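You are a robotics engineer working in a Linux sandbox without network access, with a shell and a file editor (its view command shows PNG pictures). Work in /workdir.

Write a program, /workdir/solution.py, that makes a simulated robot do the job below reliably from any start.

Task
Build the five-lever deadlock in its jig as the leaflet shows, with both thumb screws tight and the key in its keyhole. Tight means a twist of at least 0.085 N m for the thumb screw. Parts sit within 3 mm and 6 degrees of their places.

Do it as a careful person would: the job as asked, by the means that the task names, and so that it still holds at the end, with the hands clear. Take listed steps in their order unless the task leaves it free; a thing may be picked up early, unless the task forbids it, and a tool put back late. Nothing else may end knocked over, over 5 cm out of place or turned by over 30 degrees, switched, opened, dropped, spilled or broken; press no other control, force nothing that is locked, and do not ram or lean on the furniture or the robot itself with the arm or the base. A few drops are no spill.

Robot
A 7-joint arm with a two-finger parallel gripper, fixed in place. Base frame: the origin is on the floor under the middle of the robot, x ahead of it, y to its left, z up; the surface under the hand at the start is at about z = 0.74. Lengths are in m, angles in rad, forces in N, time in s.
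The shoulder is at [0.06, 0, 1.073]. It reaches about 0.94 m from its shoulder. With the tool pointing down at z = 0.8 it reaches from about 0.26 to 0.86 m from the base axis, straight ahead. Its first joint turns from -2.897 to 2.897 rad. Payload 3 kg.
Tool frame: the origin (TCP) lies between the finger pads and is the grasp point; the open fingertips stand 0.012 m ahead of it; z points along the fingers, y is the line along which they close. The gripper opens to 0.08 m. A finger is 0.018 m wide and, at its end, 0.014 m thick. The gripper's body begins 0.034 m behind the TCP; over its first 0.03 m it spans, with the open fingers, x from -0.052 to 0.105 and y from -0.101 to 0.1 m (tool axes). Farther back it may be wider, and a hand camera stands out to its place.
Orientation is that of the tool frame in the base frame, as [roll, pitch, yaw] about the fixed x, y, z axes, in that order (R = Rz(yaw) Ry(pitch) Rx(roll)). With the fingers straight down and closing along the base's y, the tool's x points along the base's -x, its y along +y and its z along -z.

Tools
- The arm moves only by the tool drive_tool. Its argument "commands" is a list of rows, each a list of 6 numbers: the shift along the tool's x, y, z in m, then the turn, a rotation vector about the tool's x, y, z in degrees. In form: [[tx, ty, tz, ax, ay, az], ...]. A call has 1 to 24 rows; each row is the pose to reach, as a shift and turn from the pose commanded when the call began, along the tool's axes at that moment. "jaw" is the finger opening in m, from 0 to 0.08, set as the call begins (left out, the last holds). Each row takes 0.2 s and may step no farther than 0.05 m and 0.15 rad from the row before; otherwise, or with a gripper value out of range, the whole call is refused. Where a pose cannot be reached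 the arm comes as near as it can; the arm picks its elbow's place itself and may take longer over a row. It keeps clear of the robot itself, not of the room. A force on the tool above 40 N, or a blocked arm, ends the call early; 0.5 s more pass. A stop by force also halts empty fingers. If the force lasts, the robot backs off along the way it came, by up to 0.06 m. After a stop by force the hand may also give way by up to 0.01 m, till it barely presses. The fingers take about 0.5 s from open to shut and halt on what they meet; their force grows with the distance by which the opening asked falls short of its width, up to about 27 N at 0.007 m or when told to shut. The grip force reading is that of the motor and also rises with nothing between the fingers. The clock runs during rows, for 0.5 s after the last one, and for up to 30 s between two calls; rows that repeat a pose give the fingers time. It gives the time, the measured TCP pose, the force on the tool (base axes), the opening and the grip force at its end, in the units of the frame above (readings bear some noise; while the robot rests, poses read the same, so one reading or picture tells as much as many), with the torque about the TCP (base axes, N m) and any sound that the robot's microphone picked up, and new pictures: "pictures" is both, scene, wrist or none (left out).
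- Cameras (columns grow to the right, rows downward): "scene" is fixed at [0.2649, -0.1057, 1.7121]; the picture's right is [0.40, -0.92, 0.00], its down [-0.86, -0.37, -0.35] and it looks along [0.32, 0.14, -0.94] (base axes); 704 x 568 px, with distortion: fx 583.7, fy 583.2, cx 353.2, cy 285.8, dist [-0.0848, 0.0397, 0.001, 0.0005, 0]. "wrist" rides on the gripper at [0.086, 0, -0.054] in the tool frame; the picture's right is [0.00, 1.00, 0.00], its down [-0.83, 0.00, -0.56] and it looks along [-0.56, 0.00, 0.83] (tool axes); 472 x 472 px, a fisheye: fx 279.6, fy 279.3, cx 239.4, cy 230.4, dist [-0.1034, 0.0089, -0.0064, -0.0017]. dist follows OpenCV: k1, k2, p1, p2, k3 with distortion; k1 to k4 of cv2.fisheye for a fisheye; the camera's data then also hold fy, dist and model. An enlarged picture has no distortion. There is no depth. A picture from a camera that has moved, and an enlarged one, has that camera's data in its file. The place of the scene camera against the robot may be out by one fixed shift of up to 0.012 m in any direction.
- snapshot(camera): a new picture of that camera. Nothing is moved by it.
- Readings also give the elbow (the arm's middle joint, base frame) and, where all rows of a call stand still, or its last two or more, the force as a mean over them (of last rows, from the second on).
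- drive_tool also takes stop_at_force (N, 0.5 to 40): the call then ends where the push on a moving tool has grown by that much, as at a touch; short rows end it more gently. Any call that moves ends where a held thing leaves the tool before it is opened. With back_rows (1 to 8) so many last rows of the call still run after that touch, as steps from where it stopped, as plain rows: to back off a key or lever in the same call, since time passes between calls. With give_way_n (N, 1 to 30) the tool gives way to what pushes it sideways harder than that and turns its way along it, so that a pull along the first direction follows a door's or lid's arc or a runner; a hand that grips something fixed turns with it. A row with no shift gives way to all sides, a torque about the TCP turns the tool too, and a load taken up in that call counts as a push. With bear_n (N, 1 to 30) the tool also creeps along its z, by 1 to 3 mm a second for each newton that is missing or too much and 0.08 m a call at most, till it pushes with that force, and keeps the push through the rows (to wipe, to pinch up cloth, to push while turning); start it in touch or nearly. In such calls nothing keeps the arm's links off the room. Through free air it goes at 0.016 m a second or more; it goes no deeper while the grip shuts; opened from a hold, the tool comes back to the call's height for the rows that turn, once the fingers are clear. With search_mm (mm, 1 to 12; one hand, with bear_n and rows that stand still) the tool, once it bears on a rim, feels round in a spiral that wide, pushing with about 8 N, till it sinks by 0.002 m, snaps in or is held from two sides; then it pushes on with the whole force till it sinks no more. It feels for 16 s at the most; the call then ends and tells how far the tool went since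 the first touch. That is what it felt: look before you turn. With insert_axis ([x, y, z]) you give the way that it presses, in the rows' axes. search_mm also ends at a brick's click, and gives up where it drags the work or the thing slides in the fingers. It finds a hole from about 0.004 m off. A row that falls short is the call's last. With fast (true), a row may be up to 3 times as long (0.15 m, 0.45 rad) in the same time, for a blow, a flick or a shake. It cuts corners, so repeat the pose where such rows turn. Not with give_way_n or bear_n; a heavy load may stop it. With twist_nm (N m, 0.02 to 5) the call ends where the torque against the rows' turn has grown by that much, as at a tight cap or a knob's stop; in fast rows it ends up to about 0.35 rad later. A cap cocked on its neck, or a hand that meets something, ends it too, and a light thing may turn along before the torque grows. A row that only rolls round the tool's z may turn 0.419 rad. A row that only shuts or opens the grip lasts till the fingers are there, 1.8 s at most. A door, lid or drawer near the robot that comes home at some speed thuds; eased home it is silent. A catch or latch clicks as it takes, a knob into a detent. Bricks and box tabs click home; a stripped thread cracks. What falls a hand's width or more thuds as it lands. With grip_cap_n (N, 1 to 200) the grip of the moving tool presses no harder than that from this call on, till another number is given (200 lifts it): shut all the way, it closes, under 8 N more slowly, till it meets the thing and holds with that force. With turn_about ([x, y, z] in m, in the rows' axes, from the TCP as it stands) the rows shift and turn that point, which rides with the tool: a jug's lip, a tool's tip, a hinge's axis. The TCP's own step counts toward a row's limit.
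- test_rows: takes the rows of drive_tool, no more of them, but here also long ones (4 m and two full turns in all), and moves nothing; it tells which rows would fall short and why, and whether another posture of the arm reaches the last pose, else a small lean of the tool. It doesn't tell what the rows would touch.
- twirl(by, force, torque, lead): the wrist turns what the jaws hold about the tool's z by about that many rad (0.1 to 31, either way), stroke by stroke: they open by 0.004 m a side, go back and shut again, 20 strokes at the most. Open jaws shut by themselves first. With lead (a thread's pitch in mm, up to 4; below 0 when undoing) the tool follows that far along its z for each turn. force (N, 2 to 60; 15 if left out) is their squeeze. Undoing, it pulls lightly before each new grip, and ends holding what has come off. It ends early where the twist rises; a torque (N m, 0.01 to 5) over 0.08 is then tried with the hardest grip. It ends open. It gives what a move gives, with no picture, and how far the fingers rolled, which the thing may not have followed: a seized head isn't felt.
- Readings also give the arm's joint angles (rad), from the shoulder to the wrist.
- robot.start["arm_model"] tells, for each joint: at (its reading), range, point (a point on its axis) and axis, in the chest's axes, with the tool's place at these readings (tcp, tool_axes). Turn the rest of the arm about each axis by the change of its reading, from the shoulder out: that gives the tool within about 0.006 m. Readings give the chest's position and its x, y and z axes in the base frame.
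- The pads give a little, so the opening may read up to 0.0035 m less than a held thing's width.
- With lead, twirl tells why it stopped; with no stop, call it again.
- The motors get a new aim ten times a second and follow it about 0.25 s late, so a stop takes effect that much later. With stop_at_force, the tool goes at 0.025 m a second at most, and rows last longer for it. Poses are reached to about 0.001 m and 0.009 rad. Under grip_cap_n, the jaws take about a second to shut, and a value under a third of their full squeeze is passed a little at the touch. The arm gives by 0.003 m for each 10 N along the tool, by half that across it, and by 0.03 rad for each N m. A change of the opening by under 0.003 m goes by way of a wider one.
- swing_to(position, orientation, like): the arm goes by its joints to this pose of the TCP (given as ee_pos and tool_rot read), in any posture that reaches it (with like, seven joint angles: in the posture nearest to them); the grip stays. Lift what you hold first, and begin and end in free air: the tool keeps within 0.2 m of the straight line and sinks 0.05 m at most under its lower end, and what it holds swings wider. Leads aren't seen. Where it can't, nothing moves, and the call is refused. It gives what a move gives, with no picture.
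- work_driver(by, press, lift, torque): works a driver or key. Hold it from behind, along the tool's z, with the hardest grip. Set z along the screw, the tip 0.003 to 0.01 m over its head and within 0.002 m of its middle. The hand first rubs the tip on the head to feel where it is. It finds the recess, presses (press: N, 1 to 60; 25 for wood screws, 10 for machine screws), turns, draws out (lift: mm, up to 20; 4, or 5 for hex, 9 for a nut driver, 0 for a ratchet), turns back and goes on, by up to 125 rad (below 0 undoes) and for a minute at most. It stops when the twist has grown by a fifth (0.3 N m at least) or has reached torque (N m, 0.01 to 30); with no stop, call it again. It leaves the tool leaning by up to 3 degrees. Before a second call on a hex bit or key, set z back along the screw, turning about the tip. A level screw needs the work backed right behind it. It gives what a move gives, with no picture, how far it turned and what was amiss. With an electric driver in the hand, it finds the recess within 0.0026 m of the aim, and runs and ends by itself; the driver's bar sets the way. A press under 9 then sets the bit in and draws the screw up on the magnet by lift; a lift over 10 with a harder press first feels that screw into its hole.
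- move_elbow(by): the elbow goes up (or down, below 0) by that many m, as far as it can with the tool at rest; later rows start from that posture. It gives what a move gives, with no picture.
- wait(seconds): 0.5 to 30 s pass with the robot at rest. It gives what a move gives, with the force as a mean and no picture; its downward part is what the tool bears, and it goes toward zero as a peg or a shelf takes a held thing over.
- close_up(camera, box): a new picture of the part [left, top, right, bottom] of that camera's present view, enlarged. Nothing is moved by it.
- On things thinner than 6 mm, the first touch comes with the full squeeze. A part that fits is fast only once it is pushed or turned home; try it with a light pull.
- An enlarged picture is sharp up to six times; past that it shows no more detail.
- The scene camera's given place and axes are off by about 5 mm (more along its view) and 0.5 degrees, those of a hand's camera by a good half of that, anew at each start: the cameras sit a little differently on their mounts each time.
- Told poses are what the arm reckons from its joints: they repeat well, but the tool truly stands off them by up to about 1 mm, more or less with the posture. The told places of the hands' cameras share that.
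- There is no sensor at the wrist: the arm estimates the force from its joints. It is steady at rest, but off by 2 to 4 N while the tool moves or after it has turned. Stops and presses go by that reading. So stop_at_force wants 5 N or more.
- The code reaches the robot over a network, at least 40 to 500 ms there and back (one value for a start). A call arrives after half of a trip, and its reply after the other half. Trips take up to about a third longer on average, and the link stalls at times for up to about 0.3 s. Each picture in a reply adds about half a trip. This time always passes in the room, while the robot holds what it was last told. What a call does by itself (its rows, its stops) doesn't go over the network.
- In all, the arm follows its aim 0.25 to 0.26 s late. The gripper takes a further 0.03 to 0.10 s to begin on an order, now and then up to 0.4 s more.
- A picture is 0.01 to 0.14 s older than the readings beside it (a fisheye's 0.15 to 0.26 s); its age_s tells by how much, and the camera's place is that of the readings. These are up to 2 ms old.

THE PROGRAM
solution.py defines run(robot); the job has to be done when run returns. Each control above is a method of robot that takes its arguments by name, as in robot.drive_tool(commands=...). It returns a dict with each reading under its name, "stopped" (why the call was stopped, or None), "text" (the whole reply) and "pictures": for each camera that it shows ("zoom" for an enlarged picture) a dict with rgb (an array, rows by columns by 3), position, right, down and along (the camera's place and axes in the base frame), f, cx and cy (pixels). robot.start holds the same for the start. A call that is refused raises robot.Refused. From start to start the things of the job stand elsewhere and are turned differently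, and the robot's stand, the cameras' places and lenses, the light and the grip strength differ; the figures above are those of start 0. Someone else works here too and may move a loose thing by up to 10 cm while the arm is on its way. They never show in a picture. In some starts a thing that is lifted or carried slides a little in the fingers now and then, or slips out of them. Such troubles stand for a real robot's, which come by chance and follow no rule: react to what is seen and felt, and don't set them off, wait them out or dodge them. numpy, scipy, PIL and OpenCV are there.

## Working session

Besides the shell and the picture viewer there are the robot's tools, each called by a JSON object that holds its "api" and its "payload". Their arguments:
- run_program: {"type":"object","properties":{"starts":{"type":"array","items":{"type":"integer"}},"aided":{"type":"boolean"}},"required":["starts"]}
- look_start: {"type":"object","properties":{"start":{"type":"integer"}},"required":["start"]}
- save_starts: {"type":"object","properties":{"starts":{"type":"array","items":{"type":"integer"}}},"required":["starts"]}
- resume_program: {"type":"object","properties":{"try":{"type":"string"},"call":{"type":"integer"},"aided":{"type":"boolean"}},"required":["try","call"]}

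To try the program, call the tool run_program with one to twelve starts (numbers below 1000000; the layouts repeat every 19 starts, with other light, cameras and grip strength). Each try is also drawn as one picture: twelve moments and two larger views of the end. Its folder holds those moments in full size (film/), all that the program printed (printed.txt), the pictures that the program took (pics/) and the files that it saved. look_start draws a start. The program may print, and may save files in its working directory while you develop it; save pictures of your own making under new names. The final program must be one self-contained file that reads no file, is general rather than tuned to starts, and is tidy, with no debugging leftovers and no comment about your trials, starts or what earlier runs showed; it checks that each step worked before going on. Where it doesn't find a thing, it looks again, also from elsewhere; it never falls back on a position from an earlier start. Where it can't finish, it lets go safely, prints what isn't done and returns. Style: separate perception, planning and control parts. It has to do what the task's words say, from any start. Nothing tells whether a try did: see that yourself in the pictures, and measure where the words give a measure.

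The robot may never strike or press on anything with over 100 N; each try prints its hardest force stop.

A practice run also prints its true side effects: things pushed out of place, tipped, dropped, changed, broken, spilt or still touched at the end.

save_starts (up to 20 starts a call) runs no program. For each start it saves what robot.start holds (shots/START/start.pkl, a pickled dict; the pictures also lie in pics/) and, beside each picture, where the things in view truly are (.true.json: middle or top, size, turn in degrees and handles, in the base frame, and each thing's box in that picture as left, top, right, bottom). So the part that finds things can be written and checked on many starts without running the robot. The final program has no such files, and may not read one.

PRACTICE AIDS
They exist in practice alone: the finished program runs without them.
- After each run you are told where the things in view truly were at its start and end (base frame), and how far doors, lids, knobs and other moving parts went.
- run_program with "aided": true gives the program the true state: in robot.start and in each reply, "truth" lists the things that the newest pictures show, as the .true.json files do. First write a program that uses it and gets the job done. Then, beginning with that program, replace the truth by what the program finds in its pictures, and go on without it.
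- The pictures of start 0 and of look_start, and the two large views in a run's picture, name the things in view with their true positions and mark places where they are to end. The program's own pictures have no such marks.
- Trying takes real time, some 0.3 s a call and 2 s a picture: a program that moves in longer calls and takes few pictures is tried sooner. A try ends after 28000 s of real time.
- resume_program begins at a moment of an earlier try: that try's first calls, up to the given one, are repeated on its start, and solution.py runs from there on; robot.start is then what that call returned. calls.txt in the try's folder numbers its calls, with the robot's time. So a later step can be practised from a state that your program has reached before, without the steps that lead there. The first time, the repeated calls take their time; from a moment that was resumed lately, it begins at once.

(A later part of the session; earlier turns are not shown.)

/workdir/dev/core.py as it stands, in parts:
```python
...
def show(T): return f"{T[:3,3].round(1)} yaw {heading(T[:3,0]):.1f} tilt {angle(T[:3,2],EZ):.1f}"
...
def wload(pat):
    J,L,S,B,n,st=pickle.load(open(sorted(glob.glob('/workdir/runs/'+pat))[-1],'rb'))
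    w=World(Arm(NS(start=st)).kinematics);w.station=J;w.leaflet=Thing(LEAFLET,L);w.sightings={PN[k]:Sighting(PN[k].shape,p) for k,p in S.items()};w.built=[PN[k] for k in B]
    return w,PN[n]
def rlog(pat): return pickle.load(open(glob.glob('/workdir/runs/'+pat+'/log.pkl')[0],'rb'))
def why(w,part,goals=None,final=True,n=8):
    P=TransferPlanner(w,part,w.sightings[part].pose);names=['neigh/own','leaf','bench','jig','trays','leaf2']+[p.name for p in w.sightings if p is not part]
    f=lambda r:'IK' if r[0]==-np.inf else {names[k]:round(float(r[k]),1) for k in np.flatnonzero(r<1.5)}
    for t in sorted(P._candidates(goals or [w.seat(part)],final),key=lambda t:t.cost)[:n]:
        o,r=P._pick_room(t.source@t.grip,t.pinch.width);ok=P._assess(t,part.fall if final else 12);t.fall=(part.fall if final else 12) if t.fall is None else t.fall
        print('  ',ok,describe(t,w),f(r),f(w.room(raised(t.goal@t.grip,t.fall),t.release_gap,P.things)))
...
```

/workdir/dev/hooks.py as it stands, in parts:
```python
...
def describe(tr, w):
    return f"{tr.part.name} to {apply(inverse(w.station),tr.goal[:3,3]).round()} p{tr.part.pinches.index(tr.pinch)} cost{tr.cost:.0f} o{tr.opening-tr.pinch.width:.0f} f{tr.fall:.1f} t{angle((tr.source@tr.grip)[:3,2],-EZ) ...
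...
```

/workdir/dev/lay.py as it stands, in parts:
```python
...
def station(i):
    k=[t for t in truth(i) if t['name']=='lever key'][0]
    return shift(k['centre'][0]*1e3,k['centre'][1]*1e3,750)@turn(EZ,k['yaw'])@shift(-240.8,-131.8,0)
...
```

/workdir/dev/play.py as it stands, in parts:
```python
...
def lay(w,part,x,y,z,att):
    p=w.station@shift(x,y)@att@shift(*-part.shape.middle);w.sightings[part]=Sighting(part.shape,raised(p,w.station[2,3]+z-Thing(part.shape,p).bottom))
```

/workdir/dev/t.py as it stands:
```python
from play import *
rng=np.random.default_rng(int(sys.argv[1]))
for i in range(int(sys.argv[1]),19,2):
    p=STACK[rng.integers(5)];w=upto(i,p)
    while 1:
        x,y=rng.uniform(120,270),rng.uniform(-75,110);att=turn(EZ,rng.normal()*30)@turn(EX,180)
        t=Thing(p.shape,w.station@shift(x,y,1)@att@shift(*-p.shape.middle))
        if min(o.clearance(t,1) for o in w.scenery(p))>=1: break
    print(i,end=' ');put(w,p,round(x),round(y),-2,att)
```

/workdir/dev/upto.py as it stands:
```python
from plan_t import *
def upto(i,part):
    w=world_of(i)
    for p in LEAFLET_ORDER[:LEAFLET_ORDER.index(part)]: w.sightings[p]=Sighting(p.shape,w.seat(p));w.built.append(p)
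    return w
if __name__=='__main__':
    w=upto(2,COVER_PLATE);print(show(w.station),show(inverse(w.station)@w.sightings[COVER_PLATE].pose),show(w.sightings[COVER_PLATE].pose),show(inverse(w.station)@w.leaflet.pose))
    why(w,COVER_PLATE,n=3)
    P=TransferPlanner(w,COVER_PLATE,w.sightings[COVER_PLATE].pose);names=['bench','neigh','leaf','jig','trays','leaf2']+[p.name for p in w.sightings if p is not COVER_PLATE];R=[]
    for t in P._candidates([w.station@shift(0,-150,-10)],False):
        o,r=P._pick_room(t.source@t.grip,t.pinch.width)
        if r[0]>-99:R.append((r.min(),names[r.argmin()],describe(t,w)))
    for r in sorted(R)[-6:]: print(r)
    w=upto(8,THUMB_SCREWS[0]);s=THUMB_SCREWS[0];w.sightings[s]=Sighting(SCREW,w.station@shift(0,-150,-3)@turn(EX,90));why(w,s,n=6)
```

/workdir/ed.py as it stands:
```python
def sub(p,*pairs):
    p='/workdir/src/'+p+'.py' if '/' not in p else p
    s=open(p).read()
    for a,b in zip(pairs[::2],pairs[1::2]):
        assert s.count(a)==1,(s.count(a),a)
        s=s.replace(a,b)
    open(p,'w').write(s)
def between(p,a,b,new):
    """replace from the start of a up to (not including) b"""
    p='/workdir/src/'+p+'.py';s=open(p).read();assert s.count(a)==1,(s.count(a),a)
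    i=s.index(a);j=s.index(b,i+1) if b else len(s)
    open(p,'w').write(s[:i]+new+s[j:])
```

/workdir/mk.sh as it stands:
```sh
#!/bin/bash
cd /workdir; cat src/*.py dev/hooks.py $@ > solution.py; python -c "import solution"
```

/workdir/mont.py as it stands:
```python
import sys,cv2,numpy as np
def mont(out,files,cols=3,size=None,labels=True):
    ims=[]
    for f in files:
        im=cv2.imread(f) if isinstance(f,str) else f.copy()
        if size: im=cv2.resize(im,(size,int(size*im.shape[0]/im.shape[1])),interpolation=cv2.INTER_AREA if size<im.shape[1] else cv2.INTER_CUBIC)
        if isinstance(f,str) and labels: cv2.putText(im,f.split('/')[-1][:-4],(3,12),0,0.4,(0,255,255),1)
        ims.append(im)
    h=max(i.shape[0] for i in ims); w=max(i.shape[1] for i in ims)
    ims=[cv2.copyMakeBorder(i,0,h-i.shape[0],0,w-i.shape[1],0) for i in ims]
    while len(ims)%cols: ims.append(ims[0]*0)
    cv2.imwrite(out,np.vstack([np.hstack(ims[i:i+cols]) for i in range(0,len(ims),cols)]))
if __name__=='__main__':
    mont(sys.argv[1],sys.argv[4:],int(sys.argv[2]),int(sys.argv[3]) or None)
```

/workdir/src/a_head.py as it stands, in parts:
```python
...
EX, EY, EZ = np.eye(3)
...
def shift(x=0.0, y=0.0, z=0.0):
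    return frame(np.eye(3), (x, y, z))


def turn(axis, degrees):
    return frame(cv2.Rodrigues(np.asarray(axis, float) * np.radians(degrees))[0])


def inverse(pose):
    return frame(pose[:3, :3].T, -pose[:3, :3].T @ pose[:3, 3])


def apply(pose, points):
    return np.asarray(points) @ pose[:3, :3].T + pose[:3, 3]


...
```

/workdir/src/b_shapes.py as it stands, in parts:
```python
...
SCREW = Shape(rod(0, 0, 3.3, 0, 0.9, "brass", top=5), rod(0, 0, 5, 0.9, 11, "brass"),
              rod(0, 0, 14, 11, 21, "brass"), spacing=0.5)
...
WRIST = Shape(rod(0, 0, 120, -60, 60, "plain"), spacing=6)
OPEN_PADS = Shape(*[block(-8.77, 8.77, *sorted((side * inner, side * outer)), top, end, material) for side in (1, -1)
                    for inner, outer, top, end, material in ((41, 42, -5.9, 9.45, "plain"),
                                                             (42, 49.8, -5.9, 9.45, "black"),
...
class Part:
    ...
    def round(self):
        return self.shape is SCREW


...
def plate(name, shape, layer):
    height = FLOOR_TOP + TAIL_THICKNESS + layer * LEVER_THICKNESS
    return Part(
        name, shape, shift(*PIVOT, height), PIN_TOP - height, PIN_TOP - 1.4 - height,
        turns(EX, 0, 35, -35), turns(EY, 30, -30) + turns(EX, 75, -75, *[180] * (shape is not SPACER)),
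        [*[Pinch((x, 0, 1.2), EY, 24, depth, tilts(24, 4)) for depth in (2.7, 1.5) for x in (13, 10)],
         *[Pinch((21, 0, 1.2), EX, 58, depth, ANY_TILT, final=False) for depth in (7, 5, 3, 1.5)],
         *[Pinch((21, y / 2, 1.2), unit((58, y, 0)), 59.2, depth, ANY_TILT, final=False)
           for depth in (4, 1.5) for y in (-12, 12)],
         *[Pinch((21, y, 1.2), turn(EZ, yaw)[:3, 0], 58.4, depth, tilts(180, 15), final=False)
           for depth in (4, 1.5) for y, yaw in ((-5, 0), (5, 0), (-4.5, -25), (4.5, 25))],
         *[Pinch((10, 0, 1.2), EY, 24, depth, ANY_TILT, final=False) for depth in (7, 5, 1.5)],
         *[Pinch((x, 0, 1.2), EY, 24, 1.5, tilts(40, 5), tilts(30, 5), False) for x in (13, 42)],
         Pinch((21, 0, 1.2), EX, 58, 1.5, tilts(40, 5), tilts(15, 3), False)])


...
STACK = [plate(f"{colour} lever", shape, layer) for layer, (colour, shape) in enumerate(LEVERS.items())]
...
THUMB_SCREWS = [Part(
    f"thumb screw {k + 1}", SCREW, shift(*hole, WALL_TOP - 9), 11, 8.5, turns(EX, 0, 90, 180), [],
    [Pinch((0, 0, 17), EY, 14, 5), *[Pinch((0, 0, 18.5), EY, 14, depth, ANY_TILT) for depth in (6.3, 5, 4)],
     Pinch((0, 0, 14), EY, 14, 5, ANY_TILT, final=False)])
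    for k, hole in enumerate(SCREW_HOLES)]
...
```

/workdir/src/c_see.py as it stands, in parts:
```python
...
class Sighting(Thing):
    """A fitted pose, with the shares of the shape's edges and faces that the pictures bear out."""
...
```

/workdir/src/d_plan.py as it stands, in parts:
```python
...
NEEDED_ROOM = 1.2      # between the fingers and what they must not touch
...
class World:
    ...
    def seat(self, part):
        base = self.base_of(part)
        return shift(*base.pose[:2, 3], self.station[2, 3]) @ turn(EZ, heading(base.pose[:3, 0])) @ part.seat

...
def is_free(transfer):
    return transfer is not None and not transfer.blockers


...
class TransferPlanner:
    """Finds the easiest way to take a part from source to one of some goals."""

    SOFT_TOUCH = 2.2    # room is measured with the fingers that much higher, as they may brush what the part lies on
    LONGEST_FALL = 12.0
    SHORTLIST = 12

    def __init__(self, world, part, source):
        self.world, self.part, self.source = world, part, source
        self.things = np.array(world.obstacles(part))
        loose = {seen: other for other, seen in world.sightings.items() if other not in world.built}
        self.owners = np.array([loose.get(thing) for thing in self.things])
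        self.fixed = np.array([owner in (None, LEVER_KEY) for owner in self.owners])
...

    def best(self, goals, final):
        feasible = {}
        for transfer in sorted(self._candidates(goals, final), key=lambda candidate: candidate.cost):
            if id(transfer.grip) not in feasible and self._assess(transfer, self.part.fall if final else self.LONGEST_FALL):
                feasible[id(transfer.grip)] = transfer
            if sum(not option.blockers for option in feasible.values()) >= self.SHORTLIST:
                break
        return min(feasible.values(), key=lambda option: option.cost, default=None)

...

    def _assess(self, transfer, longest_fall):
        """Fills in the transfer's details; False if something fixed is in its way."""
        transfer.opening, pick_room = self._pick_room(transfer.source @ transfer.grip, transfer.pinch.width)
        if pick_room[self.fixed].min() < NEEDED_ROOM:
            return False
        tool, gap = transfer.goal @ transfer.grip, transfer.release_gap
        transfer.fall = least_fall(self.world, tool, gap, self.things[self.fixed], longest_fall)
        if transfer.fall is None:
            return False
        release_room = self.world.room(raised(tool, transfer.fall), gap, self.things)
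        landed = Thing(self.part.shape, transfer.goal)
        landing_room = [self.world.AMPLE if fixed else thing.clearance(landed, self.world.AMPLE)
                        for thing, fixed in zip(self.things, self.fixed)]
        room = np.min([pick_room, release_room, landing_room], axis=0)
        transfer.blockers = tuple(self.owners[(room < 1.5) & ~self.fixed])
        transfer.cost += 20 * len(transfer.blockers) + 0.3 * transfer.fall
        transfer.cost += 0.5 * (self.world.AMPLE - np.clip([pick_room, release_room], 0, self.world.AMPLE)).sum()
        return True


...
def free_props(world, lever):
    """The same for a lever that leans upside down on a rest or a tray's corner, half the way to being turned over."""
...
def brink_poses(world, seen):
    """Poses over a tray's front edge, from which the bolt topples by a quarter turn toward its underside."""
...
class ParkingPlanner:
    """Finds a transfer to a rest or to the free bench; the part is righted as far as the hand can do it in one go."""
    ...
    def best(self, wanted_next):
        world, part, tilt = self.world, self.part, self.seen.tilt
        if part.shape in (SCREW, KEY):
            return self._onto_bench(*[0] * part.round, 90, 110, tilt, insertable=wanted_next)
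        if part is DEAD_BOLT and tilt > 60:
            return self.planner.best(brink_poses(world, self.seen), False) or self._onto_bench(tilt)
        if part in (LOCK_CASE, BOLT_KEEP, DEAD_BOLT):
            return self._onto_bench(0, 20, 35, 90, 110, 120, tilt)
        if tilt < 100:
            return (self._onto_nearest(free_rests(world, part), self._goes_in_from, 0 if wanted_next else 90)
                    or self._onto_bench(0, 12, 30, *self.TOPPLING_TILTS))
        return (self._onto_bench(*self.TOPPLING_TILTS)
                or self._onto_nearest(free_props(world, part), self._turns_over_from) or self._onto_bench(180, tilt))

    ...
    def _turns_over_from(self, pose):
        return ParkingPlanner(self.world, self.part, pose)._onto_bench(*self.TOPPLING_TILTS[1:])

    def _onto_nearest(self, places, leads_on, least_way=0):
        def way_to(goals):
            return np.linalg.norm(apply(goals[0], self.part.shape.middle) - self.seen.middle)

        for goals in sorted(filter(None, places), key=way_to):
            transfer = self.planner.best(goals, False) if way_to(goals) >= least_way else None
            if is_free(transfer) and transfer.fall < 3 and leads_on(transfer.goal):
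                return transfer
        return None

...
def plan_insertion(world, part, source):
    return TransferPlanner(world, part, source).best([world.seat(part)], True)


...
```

```bash
cd /workdir && cat > /tmp/e.py <<'E'
from ed import *
sub('d_plan','''            if id(transfer.grip) not in feasible and self._assess(transfer, self.part.fall if final else self.LONGEST_FALL):''','''            if id(transfer.grip) not in feasible and self._assess(transfer, final):''',
'def _assess(self, transfer, longest_fall):','def _assess(self, transfer, final):',
'''        if pick_room[self.fixed].min() < NEEDED_ROOM:
            return False
        tool, gap = transfer.goal @ transfer.grip, transfer.release_gap
''','''        lack = max(NEEDED_ROOM - pick_room[self.fixed].min(), 0)
        if lack > (0 if final else NEEDED_ROOM):
            return False
        tool, gap = transfer.goal @ transfer.grip, transfer.release_gap
        longest_fall = self.part.fall if final else self.LONGEST_FALL
''','20 * len(transfer.blockers) + 0.3','20 * len(transfer.blockers) + 25 * lack + 0.3','LONGEST_FALL = 12.0','LONGEST_FALL = 16.0')
sub('b_shapes','''for y, yaw in ((-5, 0), (5, 0), (-4.5, -25), (4.5, 25))],''','''for side in (1, -1)
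           for y, yaw in side * np.array([(5, 0), (1, 12), (4.5, 25), (7, 23), (3, 31)])],''')
sub('dev/core.py','P._assess(t,part.fall if final else 12)','P._assess(t,final)')
E
PYTHONPATH=. python /tmp/e.py; cd dev; cat > t2.py <<'E'
from play import *
for i,k,x,y,a in ((5,1,200,-160,-15),(7,0,154,-155,-8)):
    p=STACK[k];w=upto(i,p);lay(w,p,x,y,-10,turn(EZ,a)@turn(EX,180));print(i,show(w.station),show(inverse(w.station)@w.leaflet.pose))
    P=ParkingPlanner(w,p,w.sightings[p].pose)
    for g in filter(None,free_props(w,p)):
        tr=P.planner.best(g,False);print(apply(inverse(w.station),g[0][:3,3]).round(),tr and describe(tr,w),[(t:=P._turns_over_from(x)) and describe(t,w).split(']')[1] for x in g])
E
python t2.py
```

```text
5 [606.2 133.  749.9] yaw -90.0 tilt 0.0 [  7.7 207.4 -10. ] yaw 2.3 tilt 0.0
[135. -32.   7.] white lever to [135. -32.   7.] p25 cost29 o14 f10.0 t0/38 y-38/-23  [' p9 cost25 o14 f11.2 t24/51 y-8/-1 ', ' p9 cost30 o5 f11.8 t19/56 y172/43 ']
[211.  30.   7.] white lever to [211.  30.   7.] p6 cost45 o14 f1.3 t15/23 y-15/-0  [' p5 cost23 o5 f14.7 t17/55 y0/45 ', ' p12 cost36 o5 f12.2 t37/35 y-0/45 ']
[-232. -101.   -2.] white lever to [-232. -101.   -2.] p24 cost27 o14 f7.2 t0/30 y-40/125  [' p17 cost41 o5 f12.7 t45/36 y150/105 ', ' p9 cost27 o9 f7.7 t22/53 y126/87 ', ' p12 cost26 o9 f10.9 t15/57 y120/120 ']
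[-64. -80.  -2.] white lever to [-70. -70.  -2.] p34 cost30 o14 f10.3 t0/30 y75/-30  [' p5 cost25 o9 f14.0 t25/56 y30/120 ', ' p6 cost51 o5 f12.7 t25/56 y45/90 ', None]
[ 129. -101.   -2.] white lever to [ 119. -107.   -2.] p26 cost28 o14 f9.8 t0/30 y-46/89  [' p17 cost40 o14 f12.7 t45/36 y150/60 ', ' p17 cost42 o9 f12.6 t45/36 y135/90 ', ' p9 cost47 o14 f11.7 t49/31 y107/65 ']
[297. -80.  -2.] white lever to [291. -70.  -2.] p22 cost29 o14 f9.9 t0/30 y-15/-120  [None, None, None]
7 [606.5 -18.7 750.1] yaw -90.2 tilt 0.0 [ 75.4 179.8 -10. ] yaw -1.9 tilt 0.0
[135.  92.   7.] None [' p9 cost27 o14 f5.8 t24/51 y-8/44 ']
[211.  30.   7.] red lever to [253.  10.   7.] p31 cost32 o14 f15.5 t0/38 y23/-149  [' p5 cost19 o14 f12.7 t22/50 y0/0 ', ' p12 cost33 o14 f12.1 t37/35 y-0/-0 ']
[-232. -101.   -2.] red lever to [-236. -104.   -2.] p24 cost27 o14 f7.2 t0/30 y-33/110  [' p17 cost41 o5 f12.7 t45/36 y150/105 ', ' p9 cost27 o9 f7.6 t22/53 y126/87 ', ' p12 cost26 o9 f10.9 t15/57 y120/75 ']
[-64. -80.  -2.] red lever to [-70. -70.  -2.] p31 cost30 o14 f12.8 t0/30 y23/-89  [' p5 cost24 o5 f13.4 t20/53 y30/30 ', ' p6 cost51 o5 f12.7 t25/56 y45/45 ', None]
[ 129. -101.   -2.] red lever to [ 119. -107.   -2.] p26 cost28 o14 f9.8 t0/30 y-39/89  [' p5 cost27 o5 f11.9 t20/53 y-30/105 ', ' p17 cost43 o9 f12.6 t45/36 y135/45 ', ' p9 cost48 o14 f11.7 t49/31 y107/65 ']
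[297. -80.  -2.] red lever to [291. -70.  -2.] p22 cost29 o14 f9.9 t0/30 y-8/-120  [None, None, None]
```

```bash
cd /workdir && cat > /tmp/e.py <<'E'
from ed import *
sub('d_plan','def best(self, goals, final):','def best(self, goals, longest_fall, final=False):','self._assess(transfer, final):','self._assess(transfer, longest_fall, final):',
'def _assess(self, transfer, final):','def _assess(self, transfer, longest_fall, final):',
'        longest_fall = self.part.fall if final else self.LONGEST_FALL\n','','    LONGEST_FALL = 16.0\n','',
'brink_poses(world, self.seen), False)','brink_poses(world, self.seen), 3)',
'self.planner.best(goals, False) if way_to','self.planner.best(goals, 3) if way_to','is_free(transfer) and transfer.fall < 3 and','is_free(transfer) and',
'transfer = self.planner.best(goals, False)\n','transfer = self.planner.best(goals, 16 if tilt in self.TOPPLING_TILTS else 8)\n',
'.best([world.seat(part)], True)','.best([world.seat(part)], part.fall, final=True)')
sub('dev/core.py','P._assess(t,final)','P._assess(t,part.fall if final else 12,final)')
E
PYTHONPATH=. python /tmp/e.py; cd dev; sed -i 's/turn(EX,180)/turn(EX,180*(i%3>0))/; s/default_rng(int(sys.argv\[1\]))/default_rng(7+int(sys.argv[1]))/' t.py; python - <<'E'
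s=open('upto.py').read()
s=s.replace("    return w\n","""    for k,s in enumerate(THUMB_SCREWS):
        if s not in w.built and np.abs(apply(inverse(w.station),w.sightings[s].middle)[:2]).max()<75: w.sightings[s]=Sighting(SCREW,w.station@shift(-100+50*k,-200,-10))
    return w
""",1)
open('upto.py','w').write(s)
E
(python t.py 0 > /tmp/a.txt 2>&1 &  python t.py 1 > /tmp/b.txt 2>&1; wait); cat /tmp/a.txt /tmp/b.txt
```

```text
0 green lever 212 -67 5 0 | INS gre p3 f7.6 t0/0 >0 1s
2 black lever 157 -73 -29 180 | PARK bla p6 f0.0 t10/28 >142 10s | PARK bla p5 f15.6 t32/55 >55 3s | INS bla p2 f9.8 t0/0 >0 1s
4 green lever 150 -7 -1 180 | PARK gre p22 f0.0 t0/38 >142 9s | PARK gre p5 f15.6 t32/55 >55 2s | INS gre p2 f7.4 t0/0 >0 1s
6 black lever 178 -15 -6 0 | PARK bla p7 f0.0 t0/0 >0 6s | INS bla p0 f11.2 t0/0 >0 0s
8 white lever 152 49 19 180 | PARK whi p6 f0.0 t15/23 >142 11s | PARK whi p5 f15.6 t32/55 >55 3s | INS whi p2 f14.6 t0/0 >0 1s
10 green lever 251 48 -3 180 | PARK gre p6 f0.0 t20/18 >142 8s | PARK gre p5 f12.7 t22/50 >70 3s | INS gre p2 f7.4 t0/0 >0 1s
12 green lever 265 47 -27 0 | PARK gre p23 f0.0 t0/0 >0 6s | INS gre p0 f8.8 t24/24 >0 1s
14 green lever 209 51 15 180 | PARK gre p22 f0.0 t0/38 >142 14s | PARK gre p5 f14.7 t17/55 >70 6s | INS gre p2 f7.4 t0/0 >0 1s
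16 green lever 260 -74 1 180 | PARK gre p21 f4.1 t15/15 >180 10s | PARK gre p11 f2.3 t0/30 >150 18s | PARK gre p17 f12.6 t45/36 >129 13s | PARK gre p4 f7.6 t44/30 >55 3s | INS gre p2 f7.4 t0/0 >0 1s
18 blue lever 242 -72 3 0 | PARK blu p24 f0.0 t0/0 >0 8s | INS blu p0 f13.4 t0/0 >0 0s
1 black lever 268 -16 -11 180 | PARK bla p22 f0.0 t0/38 >142 10s | PARK thu p0 f0.0 t1/0 >0 21s | PARK bla p5 f15.6 t32/55 >55 2s | INS bla p2 f9.8 t0/0 >0 1s
3 white lever 250 -3 -29 0 | PARK whi p24 f0.0 t0/0 >0 10s | INS whi p0 f15.8 t24/24 >0 1s
5 white lever 163 -72 -7 180 | PARK whi p6 f0.0 t20/18 >142 13s | PARK whi p9 f11.8 t19/56 >70 7s | INS whi p2 f14.6 t0/0 >0 1s
7 white lever 268 43 -40 180 | PARK whi p31 f1.6 t0/0 >180 11s | PARK whi p22 f2.7 t0/30 >150 19s | PARK whi p17 f12.6 t45/36 >129 12s | PARK whi p4 f7.6 t44/30 >55 2s | INS whi p2 f14.6 t0/0 >0 1s
9 red lever 225 52 -3 0 | PARK red p7 f0.0 t0/0 >0 11s | INS red p0 f18.2 t24/24 >0 1s
11 blue lever 185 -71 18 180 | PARK blu p11 f2.3 t0/30 >150 20s | PARK blu p17 f12.6 t45/36 >129 14s | PARK blu p4 f7.6 t44/30 >55 3s | INS blu p2 f12.2 t0/0 >0 1s
13 green lever 267 -14 7 180 | PARK gre p22 f0.0 t0/38 >142 7s | PARK gre p5 f7.5 t27/45 >70 3s | INS gre p2 f7.4 t0/0 >0 1s
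15 black lever 217 55 -11 0 | PARK bla p23 f0.0 t0/0 >0 12s | INS bla p0 f11.2 t0/0 >0 0s
17 black lever 129 -64 -4 180 | PARK bla p22 f2.7 t0/30 >150 19s | PARK bla p17 f12.7 t45/36 >129 13s | PARK bla p4 f7.6 t44/30 >55 2s | INS bla p2 f9.8 t0/0 >0 1s
```

```bash
cd /workdir/dev; (python plan_t.py 0 1 2 3 4 5 6 7 8 9 > /tmp/a.txt 2>&1 &  python plan_t.py 10 11 12 13 14 15 16 17 18 > /tmp/b.txt 2>&1; wait); cat /tmp/a.txt /tmp/b.txt
```

```text
0 | PARK thu2 p0 c0 o14 f0.0 t1/0 | 28s
1 | PARK blar p5 c11 o9 f0.0 t23/15 | PARK spae p5 c10 o14 f0.0 t21/5 | 26s
2 | PARK deat p15 c47 o5 f0.0 t41/40 | PARK cove p18 c22 o9 f0.0 t21/20 | 29s
3 | 9s
4 | PARK redr p5 c14 o5 f0.0 t23/15 | 13s
5 | PARK whir p15 c23 o5 f0.0 t17/30 | PARK grer p5 c9 o14 f0.0 t23/10 | 18s
6 | PARK grer p0 c4 o14 f2.9 t0/0 | PARK redr p5 c10 o9 f0.0 t23/15 | PARK whir p9 c15 o9 f1.4 t9/40 | 30s
7 | PARK thu1 p0 c0 o14 f0.0 t0/0 | PARK grer p18 c10 o14 f0.0 t3/30 | PARK spae p1 c24 o14 f0.0 t16/16 | 45s
8 | PARK thu1 p1 c8 o14 f0.7 t10/10 | PARK deat p14 c18 o5 f0.0 t21/20 | PARK spae p28 c21 o14 f0.0 t1/0 | PARK cove p18 c26 o5 f2.4 t21/21 | PARK thu1 p1 c8 o14 f0.7 t0/0 | thu1 p3 c33 o14 f7.6 t45/45 | 82s
9 | PARK thu2 p0 c0 o14 f0.0 t0/0 | PARK grer p9 c9 o14 f0.0 t3/25 | 31s
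10 | PARK thu1 p0 c0 o14 f0.0 t1/0 | PARK thu2 p0 c0 o14 f0.0 t1/0 | 46s
11 | PARK cove p12 c13 o14 f0.0 t15/15 | 16s
12 | 20s
13 | PARK thu2 p0 c0 o14 f0.0 t1/0 | PARK grer p5 c10 o14 f0.0 t23/15 | 29s
14 | PARK deat p0 c0 o14 f0.0 t6/5 | 12s
15 | PARK thu2 p0 c0 o14 f0.0 t1/0 | 29s
16 | PARK thu2 p0 c0 o14 f0.0 t1/0 | PARK thu1 p4 c18 o14 f4.7 t25/45 | PARK thu1 p1 c8 o14 f0.7 t0/0 | thu1 p1 c21 o14 f7.9 t25/65 | 178s
17 | PARK thu1 p0 c0 o14 f0.0 t0/0 | PARK deat p14 c25 o5 f0.0 t20/40 | 35s
18 | PARK deat p0 c0 o14 f0.0 t2/0 | 10s
```

```bash
cd /workdir && echo 'Job.TRIES = 9' > dev/tries.py && ./mk.sh dev/tries.py
```

```text
(no output)
```

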